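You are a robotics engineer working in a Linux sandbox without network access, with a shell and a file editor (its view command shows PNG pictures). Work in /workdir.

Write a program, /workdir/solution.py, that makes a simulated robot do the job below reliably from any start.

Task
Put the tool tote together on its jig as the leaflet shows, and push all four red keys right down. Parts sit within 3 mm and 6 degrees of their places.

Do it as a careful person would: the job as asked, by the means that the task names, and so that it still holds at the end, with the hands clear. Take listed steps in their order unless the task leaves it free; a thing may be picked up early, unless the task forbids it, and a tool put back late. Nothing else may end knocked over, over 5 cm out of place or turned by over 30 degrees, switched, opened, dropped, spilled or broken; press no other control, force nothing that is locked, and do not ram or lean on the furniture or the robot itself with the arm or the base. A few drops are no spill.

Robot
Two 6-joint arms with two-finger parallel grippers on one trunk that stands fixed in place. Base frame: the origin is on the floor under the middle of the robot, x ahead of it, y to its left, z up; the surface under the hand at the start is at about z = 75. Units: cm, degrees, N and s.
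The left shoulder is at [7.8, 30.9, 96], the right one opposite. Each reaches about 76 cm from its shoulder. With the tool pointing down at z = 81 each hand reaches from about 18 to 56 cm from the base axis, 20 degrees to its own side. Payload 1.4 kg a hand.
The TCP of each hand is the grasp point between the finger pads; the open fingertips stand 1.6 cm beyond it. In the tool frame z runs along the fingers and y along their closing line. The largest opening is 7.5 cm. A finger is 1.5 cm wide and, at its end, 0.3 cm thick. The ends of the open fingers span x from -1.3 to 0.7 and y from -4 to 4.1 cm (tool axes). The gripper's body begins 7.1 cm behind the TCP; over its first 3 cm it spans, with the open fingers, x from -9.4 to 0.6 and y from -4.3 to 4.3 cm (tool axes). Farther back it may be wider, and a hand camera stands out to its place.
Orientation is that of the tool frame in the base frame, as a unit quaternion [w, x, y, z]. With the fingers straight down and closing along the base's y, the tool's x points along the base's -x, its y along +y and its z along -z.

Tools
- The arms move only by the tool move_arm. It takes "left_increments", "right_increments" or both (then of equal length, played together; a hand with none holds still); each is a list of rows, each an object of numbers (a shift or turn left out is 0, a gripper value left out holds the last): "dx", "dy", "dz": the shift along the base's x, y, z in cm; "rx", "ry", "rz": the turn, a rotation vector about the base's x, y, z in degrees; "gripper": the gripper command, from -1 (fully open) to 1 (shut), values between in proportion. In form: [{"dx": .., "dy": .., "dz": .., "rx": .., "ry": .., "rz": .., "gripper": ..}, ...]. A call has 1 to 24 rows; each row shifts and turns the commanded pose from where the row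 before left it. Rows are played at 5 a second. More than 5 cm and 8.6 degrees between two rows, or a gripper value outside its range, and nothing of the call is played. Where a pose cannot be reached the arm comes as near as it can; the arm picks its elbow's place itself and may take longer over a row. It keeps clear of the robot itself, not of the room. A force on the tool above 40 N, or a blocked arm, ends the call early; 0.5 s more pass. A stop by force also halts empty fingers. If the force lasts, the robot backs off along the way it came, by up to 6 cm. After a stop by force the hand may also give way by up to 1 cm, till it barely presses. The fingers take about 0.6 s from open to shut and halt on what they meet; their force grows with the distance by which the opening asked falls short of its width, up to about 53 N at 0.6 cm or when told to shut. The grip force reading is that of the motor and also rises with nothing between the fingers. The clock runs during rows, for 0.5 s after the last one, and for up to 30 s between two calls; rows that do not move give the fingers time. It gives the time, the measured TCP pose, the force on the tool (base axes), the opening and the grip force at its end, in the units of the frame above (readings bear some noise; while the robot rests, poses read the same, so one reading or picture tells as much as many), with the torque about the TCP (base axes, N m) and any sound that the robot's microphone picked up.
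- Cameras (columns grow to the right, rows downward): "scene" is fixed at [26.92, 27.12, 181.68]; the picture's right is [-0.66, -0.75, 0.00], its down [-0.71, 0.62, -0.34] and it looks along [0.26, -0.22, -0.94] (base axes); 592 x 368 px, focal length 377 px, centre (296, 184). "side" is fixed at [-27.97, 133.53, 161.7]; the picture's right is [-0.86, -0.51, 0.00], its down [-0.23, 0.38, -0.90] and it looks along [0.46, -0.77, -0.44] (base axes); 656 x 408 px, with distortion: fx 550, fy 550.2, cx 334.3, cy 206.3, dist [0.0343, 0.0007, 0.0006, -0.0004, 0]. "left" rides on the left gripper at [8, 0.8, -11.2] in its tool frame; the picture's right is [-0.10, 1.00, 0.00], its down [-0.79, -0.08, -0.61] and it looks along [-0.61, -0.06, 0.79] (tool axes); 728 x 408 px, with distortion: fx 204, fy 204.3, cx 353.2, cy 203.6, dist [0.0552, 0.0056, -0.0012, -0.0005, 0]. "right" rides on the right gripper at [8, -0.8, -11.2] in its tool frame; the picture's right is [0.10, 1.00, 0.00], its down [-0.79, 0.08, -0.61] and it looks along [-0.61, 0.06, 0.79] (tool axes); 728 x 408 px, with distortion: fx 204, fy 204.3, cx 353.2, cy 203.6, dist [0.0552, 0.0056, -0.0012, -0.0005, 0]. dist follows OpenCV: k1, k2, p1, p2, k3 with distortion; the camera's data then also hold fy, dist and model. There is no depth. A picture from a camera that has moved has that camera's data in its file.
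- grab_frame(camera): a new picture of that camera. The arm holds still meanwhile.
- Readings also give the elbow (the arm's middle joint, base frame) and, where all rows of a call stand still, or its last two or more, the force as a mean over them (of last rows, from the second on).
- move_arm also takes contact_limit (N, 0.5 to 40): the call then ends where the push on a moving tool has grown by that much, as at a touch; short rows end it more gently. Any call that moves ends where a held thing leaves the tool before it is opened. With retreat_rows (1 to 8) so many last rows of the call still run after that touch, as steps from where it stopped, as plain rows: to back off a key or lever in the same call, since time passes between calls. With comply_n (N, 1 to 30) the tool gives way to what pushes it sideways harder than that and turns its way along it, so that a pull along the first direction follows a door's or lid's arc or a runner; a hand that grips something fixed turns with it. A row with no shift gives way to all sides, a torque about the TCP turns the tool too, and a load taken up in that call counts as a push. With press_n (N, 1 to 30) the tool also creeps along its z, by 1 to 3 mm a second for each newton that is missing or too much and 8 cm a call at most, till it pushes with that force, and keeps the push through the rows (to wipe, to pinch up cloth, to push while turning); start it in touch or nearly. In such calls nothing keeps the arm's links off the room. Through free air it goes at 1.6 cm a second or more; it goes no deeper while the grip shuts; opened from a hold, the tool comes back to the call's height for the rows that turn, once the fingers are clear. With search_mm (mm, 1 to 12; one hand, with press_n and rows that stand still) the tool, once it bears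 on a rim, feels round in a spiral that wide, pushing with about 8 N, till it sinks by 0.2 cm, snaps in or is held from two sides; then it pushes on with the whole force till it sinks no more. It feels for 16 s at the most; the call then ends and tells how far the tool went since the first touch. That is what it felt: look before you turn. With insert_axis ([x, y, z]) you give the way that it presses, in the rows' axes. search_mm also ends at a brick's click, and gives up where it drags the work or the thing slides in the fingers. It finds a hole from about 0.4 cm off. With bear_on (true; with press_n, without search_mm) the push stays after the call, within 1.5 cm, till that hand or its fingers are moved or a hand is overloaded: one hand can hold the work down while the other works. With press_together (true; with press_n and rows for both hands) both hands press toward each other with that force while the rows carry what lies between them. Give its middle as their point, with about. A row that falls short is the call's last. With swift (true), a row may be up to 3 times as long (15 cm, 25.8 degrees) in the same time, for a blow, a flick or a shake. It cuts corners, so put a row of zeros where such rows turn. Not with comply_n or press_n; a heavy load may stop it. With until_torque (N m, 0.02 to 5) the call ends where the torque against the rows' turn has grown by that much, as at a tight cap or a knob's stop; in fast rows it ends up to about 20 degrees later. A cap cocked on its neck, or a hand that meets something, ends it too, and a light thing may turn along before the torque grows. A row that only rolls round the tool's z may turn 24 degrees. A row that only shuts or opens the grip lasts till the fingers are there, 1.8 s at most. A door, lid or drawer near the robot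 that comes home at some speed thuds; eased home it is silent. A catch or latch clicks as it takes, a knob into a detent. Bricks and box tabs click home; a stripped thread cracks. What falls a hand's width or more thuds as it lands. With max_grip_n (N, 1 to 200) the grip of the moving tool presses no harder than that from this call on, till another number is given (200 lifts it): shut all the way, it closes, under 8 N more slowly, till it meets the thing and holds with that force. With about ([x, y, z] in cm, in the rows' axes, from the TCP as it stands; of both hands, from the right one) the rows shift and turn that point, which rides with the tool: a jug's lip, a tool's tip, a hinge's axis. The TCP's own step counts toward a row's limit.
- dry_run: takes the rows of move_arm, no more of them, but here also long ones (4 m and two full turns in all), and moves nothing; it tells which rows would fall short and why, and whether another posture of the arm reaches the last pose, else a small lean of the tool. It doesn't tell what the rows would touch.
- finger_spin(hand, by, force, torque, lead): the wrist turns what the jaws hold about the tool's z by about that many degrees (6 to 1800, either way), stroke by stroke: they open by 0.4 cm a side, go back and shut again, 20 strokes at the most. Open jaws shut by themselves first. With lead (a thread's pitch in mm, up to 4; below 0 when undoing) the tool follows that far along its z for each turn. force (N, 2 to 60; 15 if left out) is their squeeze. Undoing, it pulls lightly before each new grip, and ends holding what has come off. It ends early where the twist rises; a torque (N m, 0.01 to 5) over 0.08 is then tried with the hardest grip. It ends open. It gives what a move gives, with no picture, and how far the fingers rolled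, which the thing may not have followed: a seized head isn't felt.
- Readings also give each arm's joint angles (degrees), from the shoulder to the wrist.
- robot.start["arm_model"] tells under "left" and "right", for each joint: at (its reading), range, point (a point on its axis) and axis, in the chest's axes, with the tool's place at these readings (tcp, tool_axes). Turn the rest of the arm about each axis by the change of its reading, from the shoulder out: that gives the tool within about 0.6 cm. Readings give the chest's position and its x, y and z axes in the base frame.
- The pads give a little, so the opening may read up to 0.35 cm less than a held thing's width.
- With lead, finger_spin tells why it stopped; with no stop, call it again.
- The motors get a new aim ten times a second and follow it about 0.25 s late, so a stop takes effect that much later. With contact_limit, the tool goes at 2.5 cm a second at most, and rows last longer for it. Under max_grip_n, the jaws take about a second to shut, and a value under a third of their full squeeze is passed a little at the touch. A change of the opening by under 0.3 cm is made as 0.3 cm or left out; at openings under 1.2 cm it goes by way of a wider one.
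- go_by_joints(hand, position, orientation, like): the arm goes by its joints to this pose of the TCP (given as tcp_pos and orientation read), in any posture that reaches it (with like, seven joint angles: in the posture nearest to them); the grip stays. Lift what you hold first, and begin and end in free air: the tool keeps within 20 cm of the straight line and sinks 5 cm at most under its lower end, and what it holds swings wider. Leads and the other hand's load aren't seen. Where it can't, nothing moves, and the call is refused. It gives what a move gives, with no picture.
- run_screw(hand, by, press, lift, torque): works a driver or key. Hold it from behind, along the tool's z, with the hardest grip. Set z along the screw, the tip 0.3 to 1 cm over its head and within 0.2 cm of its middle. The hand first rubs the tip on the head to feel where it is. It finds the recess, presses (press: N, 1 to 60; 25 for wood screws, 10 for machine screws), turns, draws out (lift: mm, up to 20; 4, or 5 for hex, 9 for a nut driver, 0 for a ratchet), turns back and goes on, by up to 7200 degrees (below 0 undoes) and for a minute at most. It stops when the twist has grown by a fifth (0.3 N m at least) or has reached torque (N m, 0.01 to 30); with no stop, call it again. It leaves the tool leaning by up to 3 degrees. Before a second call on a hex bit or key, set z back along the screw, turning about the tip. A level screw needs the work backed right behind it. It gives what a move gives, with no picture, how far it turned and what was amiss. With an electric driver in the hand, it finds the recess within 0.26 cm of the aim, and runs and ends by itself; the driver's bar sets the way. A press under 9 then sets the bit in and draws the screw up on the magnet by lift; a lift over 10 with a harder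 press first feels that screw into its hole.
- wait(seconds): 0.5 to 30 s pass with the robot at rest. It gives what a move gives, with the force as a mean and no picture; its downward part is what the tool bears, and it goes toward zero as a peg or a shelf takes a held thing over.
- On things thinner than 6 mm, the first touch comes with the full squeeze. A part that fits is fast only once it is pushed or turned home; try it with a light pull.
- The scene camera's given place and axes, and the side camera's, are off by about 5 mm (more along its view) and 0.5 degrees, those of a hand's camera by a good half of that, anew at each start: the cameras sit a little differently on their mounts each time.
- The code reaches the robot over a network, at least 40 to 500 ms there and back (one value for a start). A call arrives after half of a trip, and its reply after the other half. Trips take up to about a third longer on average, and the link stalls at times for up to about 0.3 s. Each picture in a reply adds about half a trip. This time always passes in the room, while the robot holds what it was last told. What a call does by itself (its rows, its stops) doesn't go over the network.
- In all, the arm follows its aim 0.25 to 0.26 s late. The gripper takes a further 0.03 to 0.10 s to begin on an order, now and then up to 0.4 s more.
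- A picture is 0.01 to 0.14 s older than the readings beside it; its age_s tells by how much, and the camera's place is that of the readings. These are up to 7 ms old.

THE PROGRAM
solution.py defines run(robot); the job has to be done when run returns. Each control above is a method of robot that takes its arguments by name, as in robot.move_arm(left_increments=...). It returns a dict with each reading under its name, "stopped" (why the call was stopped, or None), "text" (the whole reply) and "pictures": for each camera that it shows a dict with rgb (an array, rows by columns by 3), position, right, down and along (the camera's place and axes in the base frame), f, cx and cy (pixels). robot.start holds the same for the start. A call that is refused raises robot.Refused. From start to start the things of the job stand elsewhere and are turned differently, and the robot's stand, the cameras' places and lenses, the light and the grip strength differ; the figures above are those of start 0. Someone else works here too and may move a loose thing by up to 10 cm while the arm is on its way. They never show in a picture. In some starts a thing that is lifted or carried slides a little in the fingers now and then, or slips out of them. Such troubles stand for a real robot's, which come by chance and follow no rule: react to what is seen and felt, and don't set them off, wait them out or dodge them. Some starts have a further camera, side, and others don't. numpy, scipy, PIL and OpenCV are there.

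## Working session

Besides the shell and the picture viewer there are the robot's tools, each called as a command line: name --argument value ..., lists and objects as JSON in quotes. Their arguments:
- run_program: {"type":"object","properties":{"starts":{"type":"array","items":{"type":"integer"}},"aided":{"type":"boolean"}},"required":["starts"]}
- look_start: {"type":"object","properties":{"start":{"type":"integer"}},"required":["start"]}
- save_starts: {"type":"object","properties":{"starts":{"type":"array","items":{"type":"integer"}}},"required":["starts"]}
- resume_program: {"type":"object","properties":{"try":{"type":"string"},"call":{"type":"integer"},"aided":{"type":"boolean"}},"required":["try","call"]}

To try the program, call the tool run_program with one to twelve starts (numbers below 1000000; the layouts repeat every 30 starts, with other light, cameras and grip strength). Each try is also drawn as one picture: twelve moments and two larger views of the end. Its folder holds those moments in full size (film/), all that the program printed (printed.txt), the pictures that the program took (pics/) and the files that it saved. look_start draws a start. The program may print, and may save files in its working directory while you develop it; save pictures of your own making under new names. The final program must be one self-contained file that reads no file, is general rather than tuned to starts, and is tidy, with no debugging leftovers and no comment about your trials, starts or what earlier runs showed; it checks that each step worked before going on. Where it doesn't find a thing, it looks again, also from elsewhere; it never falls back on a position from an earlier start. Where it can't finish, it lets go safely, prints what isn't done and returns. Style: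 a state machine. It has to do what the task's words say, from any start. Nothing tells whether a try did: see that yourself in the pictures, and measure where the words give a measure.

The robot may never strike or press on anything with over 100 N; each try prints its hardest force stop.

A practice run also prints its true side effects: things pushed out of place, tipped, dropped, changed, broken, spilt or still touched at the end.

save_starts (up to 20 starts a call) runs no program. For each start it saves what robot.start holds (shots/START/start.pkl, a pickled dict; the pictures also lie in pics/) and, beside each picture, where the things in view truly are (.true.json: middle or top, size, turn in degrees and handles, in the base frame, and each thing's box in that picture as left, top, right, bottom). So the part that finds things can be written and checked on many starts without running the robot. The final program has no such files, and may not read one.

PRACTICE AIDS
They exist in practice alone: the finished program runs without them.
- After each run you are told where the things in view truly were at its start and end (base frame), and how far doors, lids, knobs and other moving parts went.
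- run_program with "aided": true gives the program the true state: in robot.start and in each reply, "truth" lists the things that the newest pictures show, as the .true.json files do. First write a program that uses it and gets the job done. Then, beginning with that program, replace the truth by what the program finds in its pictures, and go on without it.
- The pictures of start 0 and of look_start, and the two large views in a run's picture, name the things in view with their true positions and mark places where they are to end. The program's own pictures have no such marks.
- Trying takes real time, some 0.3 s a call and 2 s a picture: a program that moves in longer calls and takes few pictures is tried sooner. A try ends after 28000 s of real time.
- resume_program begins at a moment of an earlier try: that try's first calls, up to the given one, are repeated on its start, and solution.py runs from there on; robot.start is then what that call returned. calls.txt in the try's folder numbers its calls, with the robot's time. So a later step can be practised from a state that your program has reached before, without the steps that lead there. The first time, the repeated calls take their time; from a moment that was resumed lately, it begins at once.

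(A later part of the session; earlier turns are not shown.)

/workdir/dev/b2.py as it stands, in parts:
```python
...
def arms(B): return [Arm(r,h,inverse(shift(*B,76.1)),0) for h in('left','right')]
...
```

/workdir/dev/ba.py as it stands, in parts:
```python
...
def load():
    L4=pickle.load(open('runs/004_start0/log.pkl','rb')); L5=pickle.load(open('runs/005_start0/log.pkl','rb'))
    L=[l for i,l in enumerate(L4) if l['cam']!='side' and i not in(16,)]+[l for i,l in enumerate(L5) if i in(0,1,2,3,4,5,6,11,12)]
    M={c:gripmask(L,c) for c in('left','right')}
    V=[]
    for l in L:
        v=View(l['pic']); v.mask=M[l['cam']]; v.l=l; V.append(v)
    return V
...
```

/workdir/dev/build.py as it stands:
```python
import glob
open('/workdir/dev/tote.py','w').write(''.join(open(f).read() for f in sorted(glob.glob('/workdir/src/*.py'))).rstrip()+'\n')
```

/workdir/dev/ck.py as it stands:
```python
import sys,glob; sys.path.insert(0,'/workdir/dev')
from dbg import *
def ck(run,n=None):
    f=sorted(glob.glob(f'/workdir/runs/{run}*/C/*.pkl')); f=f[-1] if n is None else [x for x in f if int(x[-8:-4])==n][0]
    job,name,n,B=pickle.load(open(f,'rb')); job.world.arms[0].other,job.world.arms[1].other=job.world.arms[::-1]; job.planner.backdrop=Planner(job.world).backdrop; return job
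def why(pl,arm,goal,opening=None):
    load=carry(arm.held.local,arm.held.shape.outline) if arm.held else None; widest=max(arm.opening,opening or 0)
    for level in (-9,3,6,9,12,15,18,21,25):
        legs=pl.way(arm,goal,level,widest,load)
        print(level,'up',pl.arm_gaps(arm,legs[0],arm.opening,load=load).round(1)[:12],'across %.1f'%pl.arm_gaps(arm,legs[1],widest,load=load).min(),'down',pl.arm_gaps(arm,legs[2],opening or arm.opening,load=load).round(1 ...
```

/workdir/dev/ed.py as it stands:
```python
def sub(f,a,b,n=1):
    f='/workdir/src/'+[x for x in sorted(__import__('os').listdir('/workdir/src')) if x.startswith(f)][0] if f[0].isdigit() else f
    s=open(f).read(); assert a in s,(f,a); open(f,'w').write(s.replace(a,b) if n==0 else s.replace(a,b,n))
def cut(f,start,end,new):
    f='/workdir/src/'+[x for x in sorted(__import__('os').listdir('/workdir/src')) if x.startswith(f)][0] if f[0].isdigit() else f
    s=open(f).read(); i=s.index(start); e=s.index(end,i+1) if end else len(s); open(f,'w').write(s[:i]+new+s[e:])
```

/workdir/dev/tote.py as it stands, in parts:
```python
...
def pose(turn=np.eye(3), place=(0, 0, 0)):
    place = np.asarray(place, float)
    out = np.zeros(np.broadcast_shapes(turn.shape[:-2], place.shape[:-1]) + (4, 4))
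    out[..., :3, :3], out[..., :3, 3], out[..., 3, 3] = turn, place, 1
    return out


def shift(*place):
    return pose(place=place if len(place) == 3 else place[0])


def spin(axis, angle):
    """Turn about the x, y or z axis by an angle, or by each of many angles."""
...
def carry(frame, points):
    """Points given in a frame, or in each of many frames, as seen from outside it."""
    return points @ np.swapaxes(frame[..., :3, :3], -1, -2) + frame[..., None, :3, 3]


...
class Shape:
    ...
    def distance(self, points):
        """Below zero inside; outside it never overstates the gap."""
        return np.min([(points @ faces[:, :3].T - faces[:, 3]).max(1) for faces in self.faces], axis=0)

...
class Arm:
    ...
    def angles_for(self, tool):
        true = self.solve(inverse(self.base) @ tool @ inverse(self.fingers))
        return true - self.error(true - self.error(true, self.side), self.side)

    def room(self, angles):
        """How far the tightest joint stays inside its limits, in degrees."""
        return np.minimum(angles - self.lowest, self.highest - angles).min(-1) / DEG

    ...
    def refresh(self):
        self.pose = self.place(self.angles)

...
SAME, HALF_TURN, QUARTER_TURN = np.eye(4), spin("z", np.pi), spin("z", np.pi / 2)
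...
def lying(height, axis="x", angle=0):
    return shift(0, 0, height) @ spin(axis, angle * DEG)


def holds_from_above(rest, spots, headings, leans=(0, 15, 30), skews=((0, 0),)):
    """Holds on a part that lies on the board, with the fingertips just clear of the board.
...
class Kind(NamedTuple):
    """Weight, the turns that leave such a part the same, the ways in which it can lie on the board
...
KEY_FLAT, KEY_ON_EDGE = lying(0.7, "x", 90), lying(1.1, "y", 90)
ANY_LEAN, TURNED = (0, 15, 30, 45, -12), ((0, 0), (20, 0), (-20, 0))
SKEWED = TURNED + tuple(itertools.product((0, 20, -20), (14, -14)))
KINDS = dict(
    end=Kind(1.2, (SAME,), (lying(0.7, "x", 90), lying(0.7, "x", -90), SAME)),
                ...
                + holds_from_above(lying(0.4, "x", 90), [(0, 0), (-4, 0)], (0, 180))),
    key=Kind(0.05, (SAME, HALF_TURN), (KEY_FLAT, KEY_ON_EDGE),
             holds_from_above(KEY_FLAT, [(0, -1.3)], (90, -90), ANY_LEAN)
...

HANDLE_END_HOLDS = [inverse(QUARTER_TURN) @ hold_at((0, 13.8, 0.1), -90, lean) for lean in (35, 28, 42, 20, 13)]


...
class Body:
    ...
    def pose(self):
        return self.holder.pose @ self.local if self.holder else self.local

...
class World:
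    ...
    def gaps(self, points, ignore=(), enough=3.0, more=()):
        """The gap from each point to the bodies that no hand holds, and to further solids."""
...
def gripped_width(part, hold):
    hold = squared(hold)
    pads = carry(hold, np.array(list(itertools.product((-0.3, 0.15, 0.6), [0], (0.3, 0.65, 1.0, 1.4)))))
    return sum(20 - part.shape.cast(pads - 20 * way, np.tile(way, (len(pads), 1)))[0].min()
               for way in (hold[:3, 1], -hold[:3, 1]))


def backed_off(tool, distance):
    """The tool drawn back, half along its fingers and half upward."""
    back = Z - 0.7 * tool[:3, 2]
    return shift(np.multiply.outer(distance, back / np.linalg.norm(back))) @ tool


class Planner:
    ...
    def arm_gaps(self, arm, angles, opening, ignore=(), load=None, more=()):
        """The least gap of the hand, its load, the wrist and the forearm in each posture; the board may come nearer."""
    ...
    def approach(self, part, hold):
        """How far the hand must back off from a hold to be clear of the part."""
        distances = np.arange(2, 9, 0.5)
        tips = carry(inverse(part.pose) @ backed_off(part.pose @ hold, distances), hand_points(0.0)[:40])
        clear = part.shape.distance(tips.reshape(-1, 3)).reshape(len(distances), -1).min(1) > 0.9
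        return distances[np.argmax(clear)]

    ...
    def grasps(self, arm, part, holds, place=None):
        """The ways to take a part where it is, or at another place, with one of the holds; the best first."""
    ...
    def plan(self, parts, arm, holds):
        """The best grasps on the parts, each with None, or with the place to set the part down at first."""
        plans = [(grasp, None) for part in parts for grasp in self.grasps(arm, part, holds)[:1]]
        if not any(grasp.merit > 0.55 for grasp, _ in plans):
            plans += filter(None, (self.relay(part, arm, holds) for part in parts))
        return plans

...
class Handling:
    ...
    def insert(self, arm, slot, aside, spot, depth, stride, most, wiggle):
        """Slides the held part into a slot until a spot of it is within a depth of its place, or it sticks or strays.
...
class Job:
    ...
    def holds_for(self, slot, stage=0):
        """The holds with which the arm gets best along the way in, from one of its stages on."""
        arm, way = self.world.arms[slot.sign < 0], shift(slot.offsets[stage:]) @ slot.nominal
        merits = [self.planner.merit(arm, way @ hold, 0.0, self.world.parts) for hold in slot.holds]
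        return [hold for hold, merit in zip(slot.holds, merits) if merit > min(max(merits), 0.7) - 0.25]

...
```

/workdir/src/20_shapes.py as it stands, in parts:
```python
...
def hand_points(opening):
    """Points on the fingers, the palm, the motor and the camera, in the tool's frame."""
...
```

View /workdir/v/a.png

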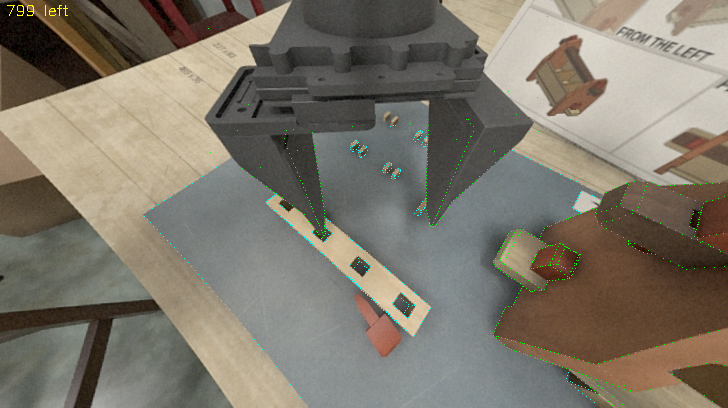

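```bash
cd /workdir && grep "find key" runs/055_start43/log.txt | head -8 | cut -c1-150; cat > dev/c10.py <<'E'
from ck import *
j=ck('055_start43',751); w=j.world; pl=j.planner
k=[p for p in w.parts if p.name=='key' and not p.slot][0]
L=KINDS['key'].lifts; out=[]
for a in w.arms:
  for i,h in enumerate(L):
    for t in KINDS['key'].turns:
        tool=k.pose@t@h
        if tool[2,2]>-.4 or abs(tool[2,1])>.6: continue
        op=gripped_width(k,h)+.8
        tools=backed_off(tool,np.linspace(0,pl.approach(k,h),4)); ang=a.angles_for(tools)
        out.append((a.name,i,a.room(ang).min(),pl.arm_gaps(a,ang,round(op,1),[k]).min(),op,np.degrees(ang[0]),k.shape.distance(carry(h,hand_points(round(op,1)))).min()))
for o in sorted([o for o in out if o[2]>-10],key=lambda o:-o[3])[:14]: print('%s %d room %.0f gap %.2f open %.1f'%o[:5],o[5].round(),'%.2f'%o[6])
print(np.degrees(w.arms[0].lowest),np.degrees(w.arms[0].highest))
print([(b.name,b.pose[:3,3],b.shape.low,b.shape.high) for b in w.fixed if 'rack' in b.name])
E
cd dev; python c10.py; cd ..;  grep -n "==\|##\| took\| find\|grip\|confirm" runs/055_start42/log.txt | tail -100 | head -60 | cut -c1-150
```

```text
[21]  find key (-17.70 17.74 0.51) [-0.07  1.    0.06] yaw -156 true(-17.6 17.9 0.7 y-157 t90) est-true(-0.10 -0.16 -0.19)
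[21]  find key (-6.80 32.82 0.70) [-0.  1.  0.] yaw 89 true(-7.3 32.7 0.7 y107 t90) est-true(0.50 0.12 -0.00)
[21]  find key (-7.09 25.16 0.70) [-0.  1.  0.] yaw 119 true(-7.1 25.2 0.7 y120 t90) est-true(0.01 -0.04 0.00)
[28]  find key (-15.24 28.90 0.67) [-0.01  1.   -0.  ] yaw 81 true(-15.2 28.9 0.7 y82 t90) est-true(-0.04 0.00 -0.03)
[140]  find key (-15.20 28.91 0.68) [-0.  1.  0.] yaw 81 true(-15.2 28.9 0.7 y82 t90) est-true(-0.00 0.01 -0.02)
[145]  find key (-12.44 20.51 0.61) [ 0.01  1.   -0.  ] yaw 79 true(-12.5 20.5 0.7 y84 t90) est-true(0.06 0.01 -0.09)
[150]  find key (-7.30 32.72 0.66) [-0.    1.   -0.01] yaw 106 true(-7.3 32.7 0.7 y107 t90) est-true(0.00 0.02 -0.04)
[174]  find key (-12.98 2.91 0.58) [ 0.03  1.   -0.01] yaw -20 true(-13.0 2.9 0.7 y-21 t90) est-true(0.02 0.01 -0.12)
right 29 room -10 gap -0.04 open 6.0 [  63.   73.   23.   76.   11. -124.] 0.25
right 31 room -9 gap -0.12 open 6.0 [  66.   64.   44.   56.   22. -122.] 0.26
right 114 room 48 gap -0.30 open 3.0 [ 48.  55.  63.  24. -29. -12.] 0.14
left 114 room -3 gap -0.30 open 3.0 [ -35.   55.   64.   93.  -36. -117.] 0.14
left 49 room 42 gap -0.31 open 3.0 [-31.  34.  95.  50.  -0.  72.] 0.40
left 216 room 48 gap -0.31 open 3.0 [ -8.  30. 107.  35.  16. -66.] -0.15
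left 201 room 7 gap -0.31 open 1.8 [-16.  22. 115.  33.  18. 107.] 0.11
left 50 room 12 gap -0.32 open 3.0 [ -23.   32.   97.   54.  -15. -101.] 0.40
left 48 room 21 gap -0.32 open 3.0 [-16.  31. 100.  48.  -0. -93.] 0.40
right 112 room 14 gap -0.32 open 3.0 [ 50.  69.  29.  59. -24. -18.] 0.15
left 73 room 47 gap -0.32 open 3.0 [-16.  25. 110.  30.  26.  63.] 0.05
left 220 room 40 gap -0.32 open 1.8 [-16.  20. 117.  25. -11. -74.] 0.16
left 153 room 33 gap -0.33 open 3.0 [-20.  18. 124.  10.  19.  61.] 0.17
left 208 room 42 gap -0.33 open 3.0 [-14.  25. 112.  29.   4. -72.] -0.07
[-169.    -84.01   15.    -70.24  -83.99 -114.04] [144.   113.99 157.25  97.76  84.01 113.96]
[('rack', array([-10. ,  26.5,   0. ]), array([-1.3, -9. , -0. ]), array([1.3, 9. , 3. ]))]
749:[680] == carry_over left key of the handle t=1087
751:[685] == fit_key left key of the handle t=1100
780:[708] == release left key of the handle t=1124
781:[709]  grip l 3.3099999999999996 -> 3.3
784:[712] == seat_key left key of the handle t=1131 (0.15 -0.11 0.00 | 0.2 -0.1 0.1) true(0.1 12.0 12.8 y-90 t0) est-true(0.05 -0.01 0.00)
785:[713]  grip l 0 -> 0.0
794:[727] == check_fit left key of the handle t=1155 (0.13 -0.10 0.23 | -0.2 -0.2 0.3) true(0.1 12.2 12.8 y-90 t0) est-true(0.03 -0.20 0.23)
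798:[730] == next_slot left key of the handle t=1161 (0.05 -0.03 0.12 | -0.6 -0.3 0.6) true(0.1 12.2 12.8 y-90 t0) est-true(-0.05 -0.13 0.12)
799:[730] == fetch right key of the handle t=1161
802:[733]  find key (-0.29 31.91 0.73) [0. 1. 0.] yaw 99 true(-0.1 32.0 1.1 y170 t80) est-true(-0.19 -0.09 -0.37)
805:[736]  find key (-0.05 31.87 0.66) [ 0.02  1.   -0.  ] yaw 102 true(-0.1 32.0 1.1 y170 t80) est-true(0.05 -0.13 -0.44)
808:[740]  find key (-0.09 32.01 1.12) [-1.    0.05  0.  ] yaw 99 true(-0.1 32.0 1.1 y170 t80) est-true(0.01 0.01 0.02)
809:[740] == fetch right key of the handle t=1182
812:[743]  confirm key (-0.06 32.01 1.13) true(-0.1 32.0 1.1 y170 t80) est-true(0.04 0.01 0.03)
815:[745]  confirm key (-0.04 32.02 1.14) true(-0.1 32.0 1.1 y170 t80) est-true(0.06 0.02 0.04)
817:[747]  grip l 0 -> 2.39
818:[748]  grip l 3.56 -> 3.59
819:[748] ## right key of the handle, fetch: the fingers did not close on the key
820:[748] == recover right key of the handle t=1194
822:[750] == next_slot right key of the handle t=1196
823:[750] == fetch right key of the handle t=1196
826:[756]  find key (-0.23 31.92 0.75) [0. 1. 0.] yaw 100 true(-0.1 32.0 1.1 y171 t80) est-true(-0.13 -0.08 -0.35)
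831:[763]  find key (0.04 32.04 1.09) [-1. -0. -0.] yaw 101 true(-0.1 32.0 1.1 y171 t80) est-true(0.14 0.04 -0.01)
832:[763] == fetch right key of the handle t=1221
835:[769]  confirm key (0.03 32.04 1.09) true(-0.1 32.0 1.1 y171 t80) est-true(0.13 0.04 -0.01)
838:[771]  confirm key (0.02 32.04 1.10) true(-0.1 32.0 1.1 y171 t80) est-true(0.12 0.04 -0.00)
842:[775]  grip l 0 -> 2.44
843:[776]  grip l 3.59 -> 3.56
844:[776] ## right key of the handle, fetch: the fingers did not close on the key
845:[776] == recover right key of the handle t=1245
847:[778] == next_slot right key of the handle t=1246
848:[778] == fetch right key of the handle t=1246
851:[781]  find key (-0.18 31.86 0.71) [0. 1. 0.] yaw 101 true(0.0 31.9 1.1 y173 t79) est-true(-0.18 -0.04 -0.39)
856:[788]  find key (-0.01 32.03 1.13) [-1.    0.03  0.  ] yaw 100 true(0.0 31.9 1.1 y173 t79) est-true(-0.01 0.13 0.03)
857:[788] == fetch right key of the handle t=1263
860:[791]  confirm key (0.00 32.03 1.13) true(0.0 31.9 1.1 y173 t79) est-true(0.00 0.13 0.03)
864:[794]  confirm key (0.01 32.03 1.13) true(0.0 31.9 1.1 y173 t79) est-true(0.01 0.13 0.03)
865:[795]  grip l 0 -> 2.44
866:[796]  grip l 3.59 -> 3.64
867:[796] ## right key of the handle, fetch: the fingers did not close on the key
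868:[796] == recover right key of the handle t=1274
870:[798] == next_slot right key of the handle t=1276
871:[798] == fetch right key of the handle t=1276
874:[804]  find key (-0.17 31.86 0.75) [0. 1. 0.] yaw 101 true(0.0 31.9 1.1 y172 t79) est-true(-0.17 -0.04 -0.35)
879:[811]  find key (0.10 32.00 1.09) [-1. -0. -0.] yaw 101 true(0.0 31.9 1.1 y172 t79) est-true(0.10 0.10 -0.01)
880:[811] == fetch right key of the handle t=1301
883:[814]  confirm key (0.09 32.01 1.09) true(0.0 31.9 1.1 y172 t79) est-true(0.09 0.11 -0.01)
886:[816]  confirm key (0.11 32.02 1.09) true(0.0 31.9 1.1 y172 t79) est-true(0.11 0.12 -0.01)
890:[820]  grip l 0 -> 2.47
891:[821]  grip l 3.59 -> 3.56
892:[821] ## right key of the handle, fetch: the fingers did not close on the key
893:[821] == recover right key of the handle t=1314
895:[823] == next_slot right key of the handle t=1316
896:[823] == fetch right key of the handle t=1316
901:[830]  find key (0.21 31.88 0.66) [ 0.02  1.   -0.  ] yaw 105 true(0.1 32.0 1.1 y174 t78) est-true(0.11 -0.12 -0.44)
904:[834]  find key (0.01 32.02 1.11) [-1.    0.06 -0.  ] yaw 99 true(0.1 32.0 1.1 y174 t78) est-true(-0.09 0.02 0.01)
905:[834] == fetch right key of the handle t=1338
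908:[837]  confirm key (0.00 32.02 1.10) true(0.1 32.0 1.1 y174 t78) est-true(-0.10 0.02 0.00)
911:[839]  confirm key (-0.00 32.01 1.10) true(0.1 32.0 1.1 y174 t78) est-true(-0.10 0.01 -0.00)
913:[841]  grip l 0 -> 2.47
```

```bash
cd /workdir && grep " took\| find key\|grip l 0" runs/055_start42/log.txt | tail -12 | cut -c1-150; python dev/ov.py 055_start42 740,0,32,1,5 745,0,32,1,5 771,0,32,1,5; cat dev/ov.py | head -30
```

```text
[811]  find key (0.10 32.00 1.09) [-1. -0. -0.] yaw 101 true(0.0 31.9 1.1 y172 t79) est-true(0.10 0.10 -0.01)
[820]  grip l 0 -> 2.47
[830]  find key (0.21 31.88 0.66) [ 0.02  1.   -0.  ] yaw 105 true(0.1 32.0 1.1 y174 t78) est-true(0.11 -0.12 -0.44)
[834]  find key (0.01 32.02 1.11) [-1.    0.06 -0.  ] yaw 99 true(0.1 32.0 1.1 y174 t78) est-true(-0.09 0.02 0.01)
[841]  grip l 0 -> 2.47
[847]  find key (-0.02 32.16 1.11) [-1.    0.03  0.  ] yaw 97 true(0.0 32.1 1.1 y169 t80) est-true(-0.02 0.06 0.01)
[857]  grip l 0 -> 2.44
[863]  find key (-0.17 32.03 0.74) [0. 1. 0.] yaw 97 true(0.0 32.1 1.1 y168 t80) est-true(-0.17 -0.07 -0.36)
[872]  grip l 0 -> 0.88
[872]  took left key merit 0.41 open 3.2 [222]
[894]  find key (-13.04 -3.10 0.56) [-0.04  1.   -0.  ] yaw 20 true(-13.0 -3.1 0.7 y-3 t90) est-true(-0.04 -0.00 -0.14)
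[903]  took right key merit 0.63 open 4.4 []
"""ov.py run n[,scale (centred on held part)|,x,y,scale|,X,Y,Z,scale] ...  -> v/a.png   (n: call number; suffix r = raw, p = before the fit)"""
import sys; sys.path.insert(0,'/workdir/dev')
from dbg import *
import glob
run=glob.glob('/workdir/runs/'+sys.argv[1]+'*')[0]; ims=[]; W,H=728,408
for a in sys.argv[2:]:
    q=a.split(','); n=int(q[0].rstrip('rp')); have=sorted(int(f[-8:-4]) for f in glob.glob(run+'/L/0*.pkl')+glob.glob(run+'/L/1*.pkl')); n=max([h for h in have if h<=n] or have[:1])
    w,arm,v,d=load(run,n,'pre' if 'p' in q[0] else 'post')
    if len(q) in (2,5):
        c=centre_of([a.held for a in w.arms if a.held][0])[None,:3,3] if len(q)==2 else np.array([[float(t) for t in q[1:4]]])
        x,y=np.array([727,407])-v.project(c)[0]; sc=float(q[-1])
    else: x,y,sc=[float(t) for t in q[1:]] if len(q)>1 else (363.5,203.5,1)
    M=np.array([[-sc,0,W/2-.5+sc*(727-x)],[0,-sc,H/2-.5+sc*(407-y)]],float)
    im=cv2.warpAffine(np.ascontiguousarray((255*(v.rgb[:,:,::-1]/255.)**.7).astype(np.uint8)),M,(W,H),flags=cv2.INTER_CUBIC)
    if 'r' not in q[0]:
        so=w.solids(arm); wh,k,X_,u,nn=v.edges(so,range(len(so)-1))
        for p,i in zip((u@M[:,:2].T+M[:,2]).round().astype(int),wh):
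            c=(0,255,0) if i>=len(w.fixed) else (255,255,0)
            if sc>1.5: cv2.circle(im,tuple(map(int,p)),1,c,-1)
            elif 0<=p[0]<W and 0<=p[1]<H: im[p[1],p[0]]=c
    cv2.putText(im,f'{n} {arm.name}',(5,15),0,0.5,(0,255,255),1); ims.append(im)
if len(ims)>1 and len(ims)%2: ims.append(ims[0]*0)
cv2.imwrite('/workdir/v/a.png',np.vstack([np.hstack(ims[i:i+2]) for i in range(0,len(ims),2)]))
```

View /workdir/v/a.png

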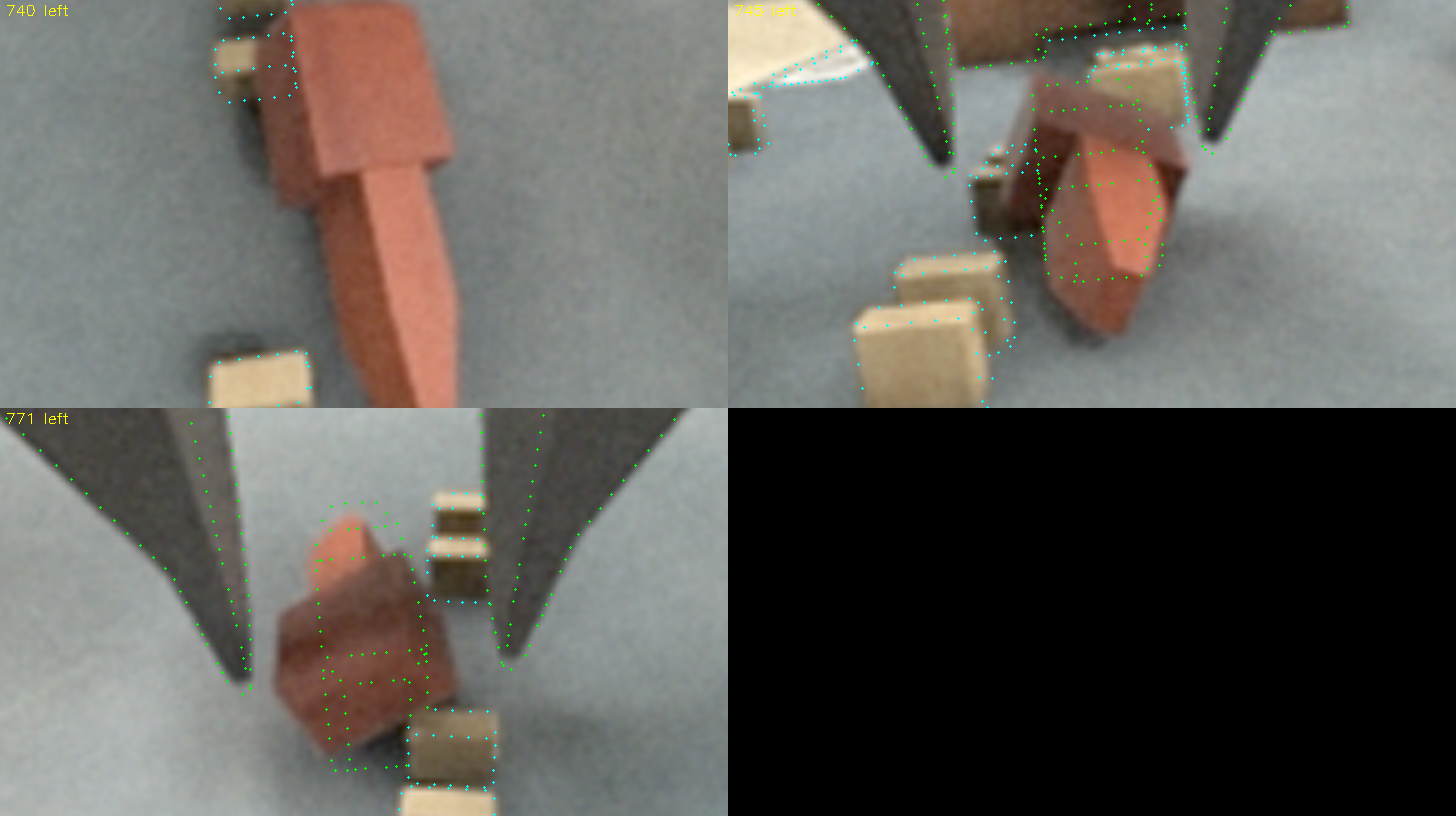

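```bash
cd /workdir && cat src/55_finder.py; sed -n '/^def jig_shapes/,/^def finger/p' src/20_shapes.py; sed -n '/^def tool_at/,/^def /p' src/10_geometry.py; cat dev/c8.py
```

```text
def slid(part):
    """How far a part may have moved between the pads, in their axes; a small one can also sit askew."""
    return spread((0.5, 0.02, 0.5), (3, 6, 3) if part.name == "key" else (0.3, 6, 0.5))


def unrest(frame, shape):
    """How far a part may be from a guess that has it lying level, in its own axes: more so at the board's rim."""
    points = carry(frame, shape.outline)
    overhangs = (np.abs(points[:, :2] - BOARD_MIDDLE) > BOARD_REACH).any()
    upward, lengthwise = frame[2, :3] ** 2, np.eye(3)[(shape.high - shape.low).argmax()]
    tilts = np.where(lengthwise, 15, 5) if overhangs else 1
    return spread(1.5 * (1 - upward) + (0.3 if overhangs else 0.05) * upward, tilts * (1 - upward) + 8 * upward)


class Finder:
    """Looks in one picture for a part whose place is not known, by its colour and its silhouette."""

    def __init__(self, world, arm, view, part):
        self.world, self.view, self.part, self.shape = world, view, part, part.shape
        self.eye, self.solids = view.pose[:3, 3], world.solids(arm, part)
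        self.alike = view.looks_like(part.shape.material).astype(np.uint8)
        self.explained = view.blind_spot([solid for solid in self.solids if solid[0].material == self.shape.material]) > 0
        self.explained |= view.blind_spot(world.hand_solids(arm)) > 1
        self.probes = part.shape.outline[::len(part.shape.outline) // 70 + 1]
        self.depth = self.off_colour = None

    def on_level(self, rays, height):
        return self.eye + rays * ((height - self.eye[2]) / np.minimum(rays[:, 2:], -1e-3))

    def patches(self, near):
        """Pixels of each unexplained patch of the right colour over the work area, the likeliest first."""
        mask = cv2.morphologyEx(self.alike * ~self.explained, cv2.MORPH_OPEN, np.ones((3, 3)))
        labels, found = cv2.connectedComponents(mask)[1], []
        for label in np.flatnonzero(np.bincount(labels.ravel())[1:] > 30) + 1:
            pixels = np.argwhere(labels == label)[:, ::-1].astype(float)
            rays = self.view.rays(pixels)
            spots = self.on_level(rays, 1.0)
            rim = (-0.5, -0.5) if self.shape.material in ("pine", "beech") else (4, 12)
            inside = (np.abs(spots[:, :2] - BOARD_MIDDLE) < BOARD_REACH + rim).all(1)
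            inside &= np.linalg.norm(spots - self.eye, axis=1) < 45
            distances = np.zeros(1) if near is None else np.linalg.norm(np.cross(near - self.eye, rays), axis=1)
            if self.part.holder:
                inside = distances < np.linalg.norm(self.shape.high - self.shape.low) / 2 + 5
            distance = distances.min()
            if inside.sum() > 30 and distance < 2:
                found.append((inside.sum() / (0.3 + distance), pixels[inside]))
        return [pixels for _, pixels in sorted(found, key=lambda entry: -entry[0])[:4]]

    def score(self, rays, frames):
        """The share of the rays that each pose covers, less what it puts where the part cannot be."""
        origins = np.repeat(carry(inverse(frames), self.eye[None]), len(rays), axis=1)
        directions = rays @ frames[:, :3, :3]
        covered = np.isfinite(self.shape.cast(origins.reshape(-1, 3), directions.reshape(-1, 3))[0])
        points = carry(frames, self.probes)
        pixels = self.view.project(points)
        shows = sample(self.depth, pixels / 4) > np.linalg.norm(points - self.eye, axis=-1) - 0.4
        wrong = np.where(shows & self.view.contains(pixels), sample(self.off_colour, pixels), 0.1)
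        sunk = np.minimum(-self.world.gaps(points, enough=0), 0.5)
        return covered.reshape(len(frames), -1).mean(1) - 2 * wrong.mean(1) - 4 * sunk.mean(1)

    def overlaps(self, patch, frames):
        """What each pose's silhouette shares with the patch, over what the two cover together."""
        extent = np.vstack([patch, self.view.project(carry(frames, self.probes)).reshape(-1, 2)])
        low, high = np.clip([extent.min(0) - 2, extent.max(0) + 2], 0, self.view.size - 1).astype(int)
        stride = int(np.sqrt(np.prod(high - low) / 8000)) + 1
        pixels = np.mgrid[low[0]:high[0] + 1:stride, low[1]:high[1] + 1:stride].reshape(2, -1).T
        pixels = pixels[~self.explained[pixels[:, 1], pixels[:, 0]]]
        rays, alike = self.view.rays(pixels.astype(float)), self.alike[pixels[:, 1], pixels[:, 0]] > 0
        own = alike & (cKDTree(patch).query(pixels, distance_upper_bound=2)[0] < 2)
        depth = cast(self.solids, self.eye, rays)[0]
        hits = np.array([cast([(self.shape, frame)], self.eye, rays)[0] < depth + 0.2 for frame in frames])
        return (hits & alike).sum(1) / np.maximum((hits | own).sum(1), 1)

    def stretch(self, patch, start, sigmas):
        """Adjusts a pose until its silhouette reaches as far as the patch does, in every direction."""
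        def flatten(points):
            local = carry(inverse(self.view.pose), points)
            return local[:, :2] / np.maximum(local[:, 2:], 1e-3) * self.view.focal

        def misfit(step):
            beyond = (flatten(carry(start @ twist(step * sigmas), points)) @ directions).max(0) - reach.max(0) - 0.5
            return np.r_[np.where(cut_off, np.minimum(beyond, 0), beyond), step]

        points, flat = np.vstack(self.shape.corners), flatten(self.eye + self.view.rays(patch))
        angles = np.arange(24) * 15 * DEG
        directions = np.linalg.inv(np.linalg.cholesky(np.cov(flat.T) + np.eye(2))).T @ [np.cos(angles), np.sin(angles)]
        directions /= np.linalg.norm(directions, axis=0)
        reach = flat @ directions
        tips = patch[reach.argmax(0)]
        cut_off = ~self.view.contains(tips, 3) | (sample(self.depth, tips / 4) < np.linalg.norm(start[:3, 3] - self.eye) - 4)
        return start @ twist(least_squares(misfit, np.zeros(6), bounds=(-3, 3), loss="soft_l1", max_nfev=25).x * sigmas)

    def slides(self, patch):
        """Poses that could account for a patch if the part has sunk and swung between the pads."""
        pads, rays = self.part.holder.pose @ CONTACT, self.view.rays(patch[::len(patch) // 160 + 1])
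        downhill, held = pads[:3, 1] * pads[2, 1] - Z, inverse(pads) @ self.part.pose
        for fall in np.array([0, 0.15, 0.3]) * min(np.linalg.norm(self.shape.high - self.shape.low), 18):
            yield climb(lambda trials: self.score(rays, trials @ held), shift(fall * downhill) @ pads,
                        np.diag((2 * slid(self.part)) ** 2), 4, 120) @ held, 0

    def guesses(self, patch):
        """Poses that could account for a patch, each with a bonus for being likely."""
        middle = (self.shape.low + self.shape.high) / 2
        size = np.linalg.norm(self.shape.high - middle)
        headings = spin("z", np.linspace(0, 2 * np.pi, int(9 * size), endpoint=False))
        all_rays = self.view.rays(patch)
        rays = all_rays[::len(patch) // 160 + 1]
        sigmas = spread((0.3, 0.3, 0.01), (0.1, 0.1, 20 / size))
        for k, rest in enumerate(KINDS[self.part.name].rests):
            spots = self.on_level(all_rays, carry(rest, middle[None])[0, 2])
            spots = spots[np.unique(np.floor(spots[:, :2] / (0.4 + size / 25)), axis=0, return_index=True)[1]]
            centred = pose(rest[:3, :3]) @ shift(-middle)
            frames = (shift(spots[::len(spots) // 70 + 1])[:, None] @ headings).reshape(-1, 4, 4)
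            scores = np.concatenate([self.score(rays[::3], batch @ centred)
                                     for batch in np.array_split(frames, len(frames) // 1500 + 1)])
            first = frames[scores.argmax()]
            second = frames[(scores - (frames[:, :3, 0] @ first[:3, 0] > 0.7)).argmax()]
            for start in (first, second):
                found = climb(lambda trials: self.score(rays, trials @ centred), start, np.diag(sigmas ** 2), 3, 120)
                yield found @ centred, 0.03 * (k == 0)
                yield self.stretch(patch, found @ centred, unrest(found @ centred, self.shape)), 0.03 * (k == 0)
        yield self.part.last_rest, 0.1
        if self.part.name == "key":
            yield from ((shift(RACK[0], RACK[1] + y, 3 - KEY_NECK), 0.05) for y in POCKETS)

    def candidates(self, near=None):
        """Up to three different poses that fit the likeliest patch, each with its merit."""
        for patch in self.patches(near):
            if self.depth is None:
                grid = self.view.grid(4)
                depth = cast(self.solids, self.eye, self.view.rays(grid.reshape(-1, 2)))[0].reshape(grid.shape[:2])
                self.depth = cv2.erode(np.minimum(depth, 999).astype(np.float32), np.ones((2, 2)))
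                self.off_colour = np.clip(cv2.distanceTransform(1 - self.alike, cv2.DIST_L2, 3) / 3 - 0.25, 0, 1)
            frames, bonuses = map(np.array, zip(*(self.slides if self.part.holder else self.guesses)(patch)))
            merits, found = self.overlaps(patch, frames) + bonuses, []
            for k in np.argsort(-merits):
                alike = [frames[k] @ turn for turn in KINDS[self.part.name].turns]
                if merits[k] > max(0.35, merits.max() - 0.15) and all(
                        np.abs(apart(frame, other) / spread(0.6, 15)).max() > 1 for frame in alike for other, _ in found):
                    found.append((frames[k], merits[k]))
            if found:
                return found[:3]
        return []
def jig_shapes():
    """Name, shape and place of everything that is fixed to the board."""
    fences = [box(5.6 * s, 6.6 * s, -4, 4, 0, 3.3) for s in (1, -1)]
    pockets = [box(-0.58, 0.58, y - 0.78, y + 0.78, -1, 9) for y in POCKETS]
    for_end = holder_shape(4.2, 6.2, 0.75, 1.25, 1.4)
    for_side = holder_shape(7.0, 8.2, 0.55, 1.05, 1.0)
    for_divider = holder_shape(2.9, 4.1, 0.45, 0.95, 1.0)
    return [("board", Shape([box(-20, 15, -46, 46, -BOARD_THICKNESS, 0)], "blue", 0.6), (0, 0)),
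            ("label", Shape([box(11, 14.1, -10, 10, 0, 0.02)], "white"), (0, 0)),
            ("block", Shape([box(-5.5, 5.5, -6, 6, 0, 2.4)] + fences, "beech"), (0, 0)),
            ("rack", Shape(carve(box(-1.3, 1.3, -9, 9, 0, 3), pockets), "pine"), RACK),
            ("holder", for_end, (5, 22.2)), ("holder", for_end, (5, -22.2)),
            ("holder", for_side, (0, -30)), ("holder", for_side, (0, -36)),
            ("holder", for_divider, (5, 29)), ("holder", for_divider, (5, 34.5))]


def finger_shape():
def tool_at(place, heading, lean, roll=0):
    """A tool that points down and leans its tips toward the heading; the camera trails."""
    return (shift(place) @ spin("z", heading * DEG) @ spin("y", (180 - lean) * DEG)
            @ spin("z", roll * DEG))


# ---------------------------------------------------------------- solids

MIRROR_ONE = ((1, 1), (-1, 1))
MIRROR_BOTH = ((1, 1), (-1, 1), (1, -1), (-1, -1))


def box(x0, x1, y0, y1, z0, z1):
"""sequential planner test"""
import sys; sys.path.insert(0,'dev')
from c6 import *
def best(j,k,parts):
    j.slot=s=j.slots[k]; arm=j.arm; pl=j.planner
    holds=[h for h in s.holds if pl.merit(arm,s.way@h,0.0,j.world.parts)>0]
    plans=pl.plan(parts,arm,holds)
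    if not plans: return None,'NONE'+str([tuple(p.pose[:2,3].round()) for p in parts]).replace('np.float64','')
    g,place=max(plans,key=lambda p:p[0].merit)
    li=[i for i,h in enumerate(KINDS[g.part.name].lifts) if h is g.hold]
    return g.part,'(%.0f,%.0f)'%tuple(g.part.pose[:2,3])+('D' if place is None else 'R%d'%li[0])+':%.1f'%g.merit
for i in (map(int,sys.argv[1:]) if len(sys.argv)>1 else range(30)):
    j=job_for(i); P_=j.world.parts; t=time.time(); out=[]
    keys=P_[8:]
    for p in keys:
        pts=carry(p.pose,p.shape.outline)
        if ((np.abs(pts[:,0])<7.4)&(pts[:,1]<17.8)).any(): out.append('clear '+best(j,3,[p])[1])
    fit(j,1,P_[1]); fit(j,2,P_[2])
    for k in (3,4,9,10,11):
        if k==9:
            for a,p in zip((5,6,7,8),(4,3,5,6)): fit(j,a,P_[p])
        p,s=best(j,k,P_[7:8] if k==9 else [q for q in keys if not q.slot]); out.append(s)
        if p: fit(j,k,p)
    print(i,*out,'%.0fs'%(time.time()-t),flush=True)
```

```bash
cd /workdir && grep "==" runs/055_start43/log.txt | head -14 | cut -c1-70; cat > dev/c11.py <<'E'
"""coverage of key grasps at random places near obstacles"""
from ck import *
import matplotlib
def setup(stage,B):
    j=ck('055_start43',stage); w=j.world
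    for a in w.arms: a.base=shift(*(np.array((51.5,-2))-B),0)@a.base; a.refresh()
    ks=[p for p in w.parts if p.name=='key' and not p.slot]
    for p in ks[1:]: p.known=False
    j.planner.failed=[]; j.slot=j.slots[4]
    return j,ks[0]
def places(j,k,n,seed):
    r=np.random.default_rng(seed); w=j.world
    while n:
        p=shift(r.uniform(-19,10),r.uniform(5,45),0)@spin('z',r.uniform(0,6.3))@(KEY_FLAT if r.random()<.85 else KEY_ON_EDGE)
        g=w.gaps(carry(p,k.shape.outline),[k,w.fixed[0],w.fixed[1]]).min()
        if 0.02<g<0.7: n-=1; yield p
if __name__=='__main__':
  N=int(sys.argv[1]); bad=[]; tot=0; t=time.time()
  for stage in map(int,sys.argv[2:]):
    for s,B in enumerate(((51.5,-2),(46.5,-2),(51.5,-12),(51.5,3))):
        j,k=setup(stage,np.array(B)); pl=j.planner; holds=j.holds_for(j.slot)
        for p in places(j,k,N,s):
            k.local=p; tot+=1
            if not any(pl.plan([k],j.arm,holds)):
                n=sum(len(pl.grasps(a,k,KINDS['key'].lifts)) for a in j.world.arms)
                bad.append((stage,B,p,n)); print(stage,B,p[:2,3].round(1),'yaw %.0f'%np.degrees(np.arctan2(*(-p[1::-1,2]))),'edge' if abs(p[2,0])>.5 else '',n,flush=True)
  print(len(bad),'of',tot,'%.0fs'%(time.time()-t)); pickle.dump(bad,open(f'bad{sys.argv[2]}.pkl','wb'))
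E
sed -i '/import matplotlib/d' dev/c11.py
```

```text
[0] == find_jig bottom t=0 (0.00 0.00 0.00 | 0.0 0.0 0.0) true(0.0 0.0
[3] == survey bottom t=7 (0.00 0.00 0.00 | 0.0 0.0 0.0) 
[24] == next_slot bottom t=49 (0.01 -0.00 0.01 | 0.0 -0.1 0.0) true(0.
[24] == search left end t=49
[28] == fetch left end t=55
[40] == carry_over left end t=74
[44] == fit_end left end t=80
[72] == release left end t=112
[76] == check_fit left end t=116 (0.03 -0.02 -0.00 | -0.1 -0.1 -0.4) t
[76] == next_slot left end t=116 (0.03 -0.02 -0.00 | -0.1 -0.1 -0.4) t
[76] == fetch right end t=116
[94] == carry_over right end t=141
[98] == fit_end right end t=147
[127] == release right end t=182
```

```bash
cd /workdir/dev && grep "== fetch left key of the bottom" ../runs/055_start43/log.txt | head -1; export OMP_NUM_THREADS=1; (timeout 550 python c11.py 30 751 > a.txt &  timeout 550 python c11.py 30 131 > b.txt; wait); cat a.txt b.txt
```

```text
[131] == fetch left key of the bottom t=187
751 (51.5, -2) [-5.1 14.3] yaw 109 edge 0
751 (51.5, -2) [7.9 7.6] yaw 34  0
751 (51.5, -2) [ 8.4 10.1] yaw 42  0
751 (51.5, -2) [6.4 8.5] yaw -14  0
751 (51.5, -2) [-1.3  7.9] yaw 179  0
751 (51.5, -2) [ 8.2 20.5] yaw -121 edge 0
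751 (51.5, -2) [6.9 6.9] yaw 162  0
751 (51.5, -2) [ 1.5 14.2] yaw 142  0
751 (51.5, -2) [ 0.3 13.8] yaw -62  0
751 (46.5, -2) [ 2.8 16.2] yaw -5 edge 0
751 (46.5, -2) [-1. 15.] yaw -36 edge 0
751 (46.5, -2) [7.2 8.9] yaw -134  0
751 (46.5, -2) [-13.   27.5] yaw 101 edge 0
751 (46.5, -2) [-4.6 13.3] yaw -23 edge 0
751 (46.5, -2) [-0.2 19.7] yaw 23 edge 0
751 (46.5, -2) [-6.5 15.9] yaw -56 edge 0
751 (51.5, -12) [ 1.7 14.5] yaw 117  0
751 (51.5, -12) [-2.1 13.1] yaw 17 edge 0
751 (51.5, -12) [ 6.1 14.8] yaw 61  0
751 (51.5, -12) [-0.2  8.8] yaw 160  0
751 (51.5, -12) [ 8.9 12.4] yaw 177  0
751 (51.5, -12) [9.6 9.9] yaw -35 edge 0
751 (51.5, 3) [1.5 8.5] yaw 151  0
751 (51.5, 3) [10.  10.7] yaw 14 edge 0
751 (51.5, 3) [-3.2 14.2] yaw -112 edge 0
751 (51.5, 3) [-0.1 14.2] yaw -90  0
751 (51.5, 3) [ 7.3 12.4] yaw -180 edge 0
751 (51.5, 3) [ 7.8 20.4] yaw 46 edge 0
28 of 120 206s
131 (51.5, -2) [-5.1 14.3] yaw 109 edge 0
131 (51.5, -2) [7.9 7.6] yaw 34  0
131 (51.5, -2) [ 8.4 10.1] yaw 42  0
131 (51.5, -2) [6.4 8.5] yaw -14  0
131 (51.5, -2) [ 3.9 27.3] yaw 170  0
131 (51.5, -2) [-1.3  7.9] yaw 179  0
131 (51.5, -2) [ 4.9 32.2] yaw 32  0
131 (51.5, -2) [ 8.2 20.5] yaw -121 edge 0
131 (51.5, -2) [6.9 6.9] yaw 162  0
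131 (46.5, -2) [-2.  38.6] yaw -8  0
131 (46.5, -2) [-1. 15.] yaw -36 edge 0
131 (46.5, -2) [7.2 8.9] yaw -134  0
131 (46.5, -2) [-13.   27.5] yaw 101 edge 0
131 (46.5, -2) [-4.6 13.3] yaw -23 edge 0
131 (51.5, -12) [ 1.7 14.5] yaw 117  0
131 (51.5, -12) [-2.1 13.1] yaw 17 edge 0
131 (51.5, -12) [ 6.1 14.8] yaw 61  0
131 (51.5, -12) [-0.2  8.8] yaw 160  0
131 (51.5, -12) [ 8.9 12.4] yaw 177  0
131 (51.5, -12) [9.6 9.9] yaw -35 edge 0
131 (51.5, 3) [ 5.1 31.3] yaw -24  0
131 (51.5, 3) [ 8.5 38.7] yaw -1  0
131 (51.5, 3) [1.5 8.5] yaw 151  0
131 (51.5, 3) [-3.2 14.2] yaw -112 edge 0
131 (51.5, 3) [ 7.3 12.4] yaw -180 edge 0
131 (51.5, 3) [ 7.8 20.4] yaw 46 edge 0
131 (51.5, 3) [ 5.1 31.9] yaw -12  0
27 of 120 204s
```

```bash
cd /workdir && python - <<'E'
import sys; sys.path.insert(0,'dev')
from ed import *
cut('45','ANY_LEAN, TURNED =','KINDS = dict(','''ANY_LEAN = (0, 15, 30, 42, -12, -24)
TURNED = ((20, 0), (-20, 0))
SKEWED = ((0, 0), *TURNED, *itertools.product((0, 20, -20), (14, -14)))
# Across the head, from end to end and across the shank; askew for a key that lies close to something.
KEY_LIFTS = (holds_from_above(KEY_FLAT, [(0, -1.3)], (90, -90), ANY_LEAN)
             + holds_from_above(lying(0.4, "y", 90), [(1.3, 0)], (0, 180), ANY_LEAN)
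             + holds_from_above(KEY_FLAT, [(0, 0)], (0, 180), ANY_LEAN)
             + holds_from_above(KEY_ON_EDGE, [(0, 0)], (90, -90), ANY_LEAN)
             + holds_from_above(KEY_FLAT, [(0, -2.1), (0, 1.2)], (90, -90), ANY_LEAN, SKEWED)
             + holds_from_above(KEY_FLAT, [(0, 0)], (0, 180), ANY_LEAN, TURNED)
             + holds_from_above(lying(0.4, "y", 90), [(2.0, 0)], (0, 180), ANY_LEAN, SKEWED)
             + holds_from_above(lying(0.7, "y", 90), [(-1.2, 0)], (0, 180), ANY_LEAN, SKEWED))
''')
cut('45','    key=Kind(0.05','\nHANDLE_END_HOLDS','''    key=Kind(0.05, (SAME, HALF_TURN), (KEY_FLAT, KEY_ON_EDGE), KEY_LIFTS))
''')
E
python dev/build.py; cd dev; cat > c12.py <<'E'
from c11 import *
bad=pickle.load(open(sys.argv[1],'rb')); left=[]; t=time.time()
for stage,B,p,n in bad:
    j,k=setup(stage,np.array(B)); k.local=p; pl=j.planner
    r=pl.plan([k],j.arm,j.holds_for(j.slot))
    print(stage,B,p[:2,3].round(1),'yaw %.0f'%np.degrees(np.arctan2(*(-p[1::-1,2]))),'edge' if abs(p[2,0])>.5 else '',['%.2f %s'%(g.merit,[i for i,h in enumerate(KEY_LIFTS) if h is g.hold]) for g,_ in r],flush=True)
print(time.time()-t)
E
export OMP_NUM_THREADS=1; (python c12.py bad751.pkl > a.txt & python c12.py bad131.pkl > b.txt; wait); cat a.txt; grep -v -F -f <(cut -d' ' -f2- a.txt | head -n -1) b.txt
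```

```text
751 (51.5, -2) [-5.1 14.3] yaw 109 edge ['0.82 [462]']
751 (51.5, -2) [7.9 7.6] yaw 34  []
751 (51.5, -2) [ 8.4 10.1] yaw 42  []
751 (51.5, -2) [6.4 8.5] yaw -14  []
751 (51.5, -2) [-1.3  7.9] yaw 179  []
751 (51.5, -2) [ 8.2 20.5] yaw -121 edge ['0.82 [463]']
751 (51.5, -2) [6.9 6.9] yaw 162  []
751 (51.5, -2) [ 1.5 14.2] yaw 142  []
751 (51.5, -2) [ 0.3 13.8] yaw -62  ['-0.04 [227]']
751 (46.5, -2) [ 2.8 16.2] yaw -5 edge []
751 (46.5, -2) [-1. 15.] yaw -36 edge ['-0.13 [367]']
751 (46.5, -2) [7.2 8.9] yaw -134  []
751 (46.5, -2) [-13.   27.5] yaw 101 edge ['-0.02 [436]']
751 (46.5, -2) [-4.6 13.3] yaw -23 edge ['0.38 [379]']
751 (46.5, -2) [-0.2 19.7] yaw 23 edge ['0.98 [42]']
751 (46.5, -2) [-6.5 15.9] yaw -56 edge ['0.43 [439]']
751 (51.5, -12) [ 1.7 14.5] yaw 117  []
751 (51.5, -12) [-2.1 13.1] yaw 17 edge []
751 (51.5, -12) [ 6.1 14.8] yaw 61  []
751 (51.5, -12) [-0.2  8.8] yaw 160  []
751 (51.5, -12) [ 8.9 12.4] yaw 177  []
751 (51.5, -12) [9.6 9.9] yaw -35 edge []
751 (51.5, 3) [1.5 8.5] yaw 151  []
751 (51.5, 3) [10.  10.7] yaw 14 edge []
751 (51.5, 3) [-3.2 14.2] yaw -112 edge ['0.19 [308]']
751 (51.5, 3) [-0.1 14.2] yaw -90  ['0.56 [155]']
751 (51.5, 3) [ 7.3 12.4] yaw -180 edge []
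751 (51.5, 3) [ 7.8 20.4] yaw 46 edge ['0.85 [369]']
61.237257957458496
131 (51.5, -2) [-5.1 14.3] yaw 109 edge ['0.82 [450]']
131 (51.5, -2) [ 3.9 27.3] yaw 170  []
131 (51.5, -2) [ 4.9 32.2] yaw 32  []
131 (51.5, -2) [ 8.2 20.5] yaw -121 edge ['0.82 [461]']
131 (46.5, -2) [-2.  38.6] yaw -8  ['-0.11 [26]']
131 (46.5, -2) [-1. 15.] yaw -36 edge ['0.86 [343]']
131 (46.5, -2) [-4.6 13.3] yaw -23 edge ['0.83 [319]']
131 (51.5, 3) [ 5.1 31.3] yaw -24  []
131 (51.5, 3) [ 8.5 38.7] yaw -1  []
131 (51.5, 3) [-3.2 14.2] yaw -112 edge ['0.15 [308]']
131 (51.5, 3) [ 7.8 20.4] yaw 46 edge ['0.85 [387]']
131 (51.5, 3) [ 5.1 31.9] yaw -12  []
45.02896785736084
```

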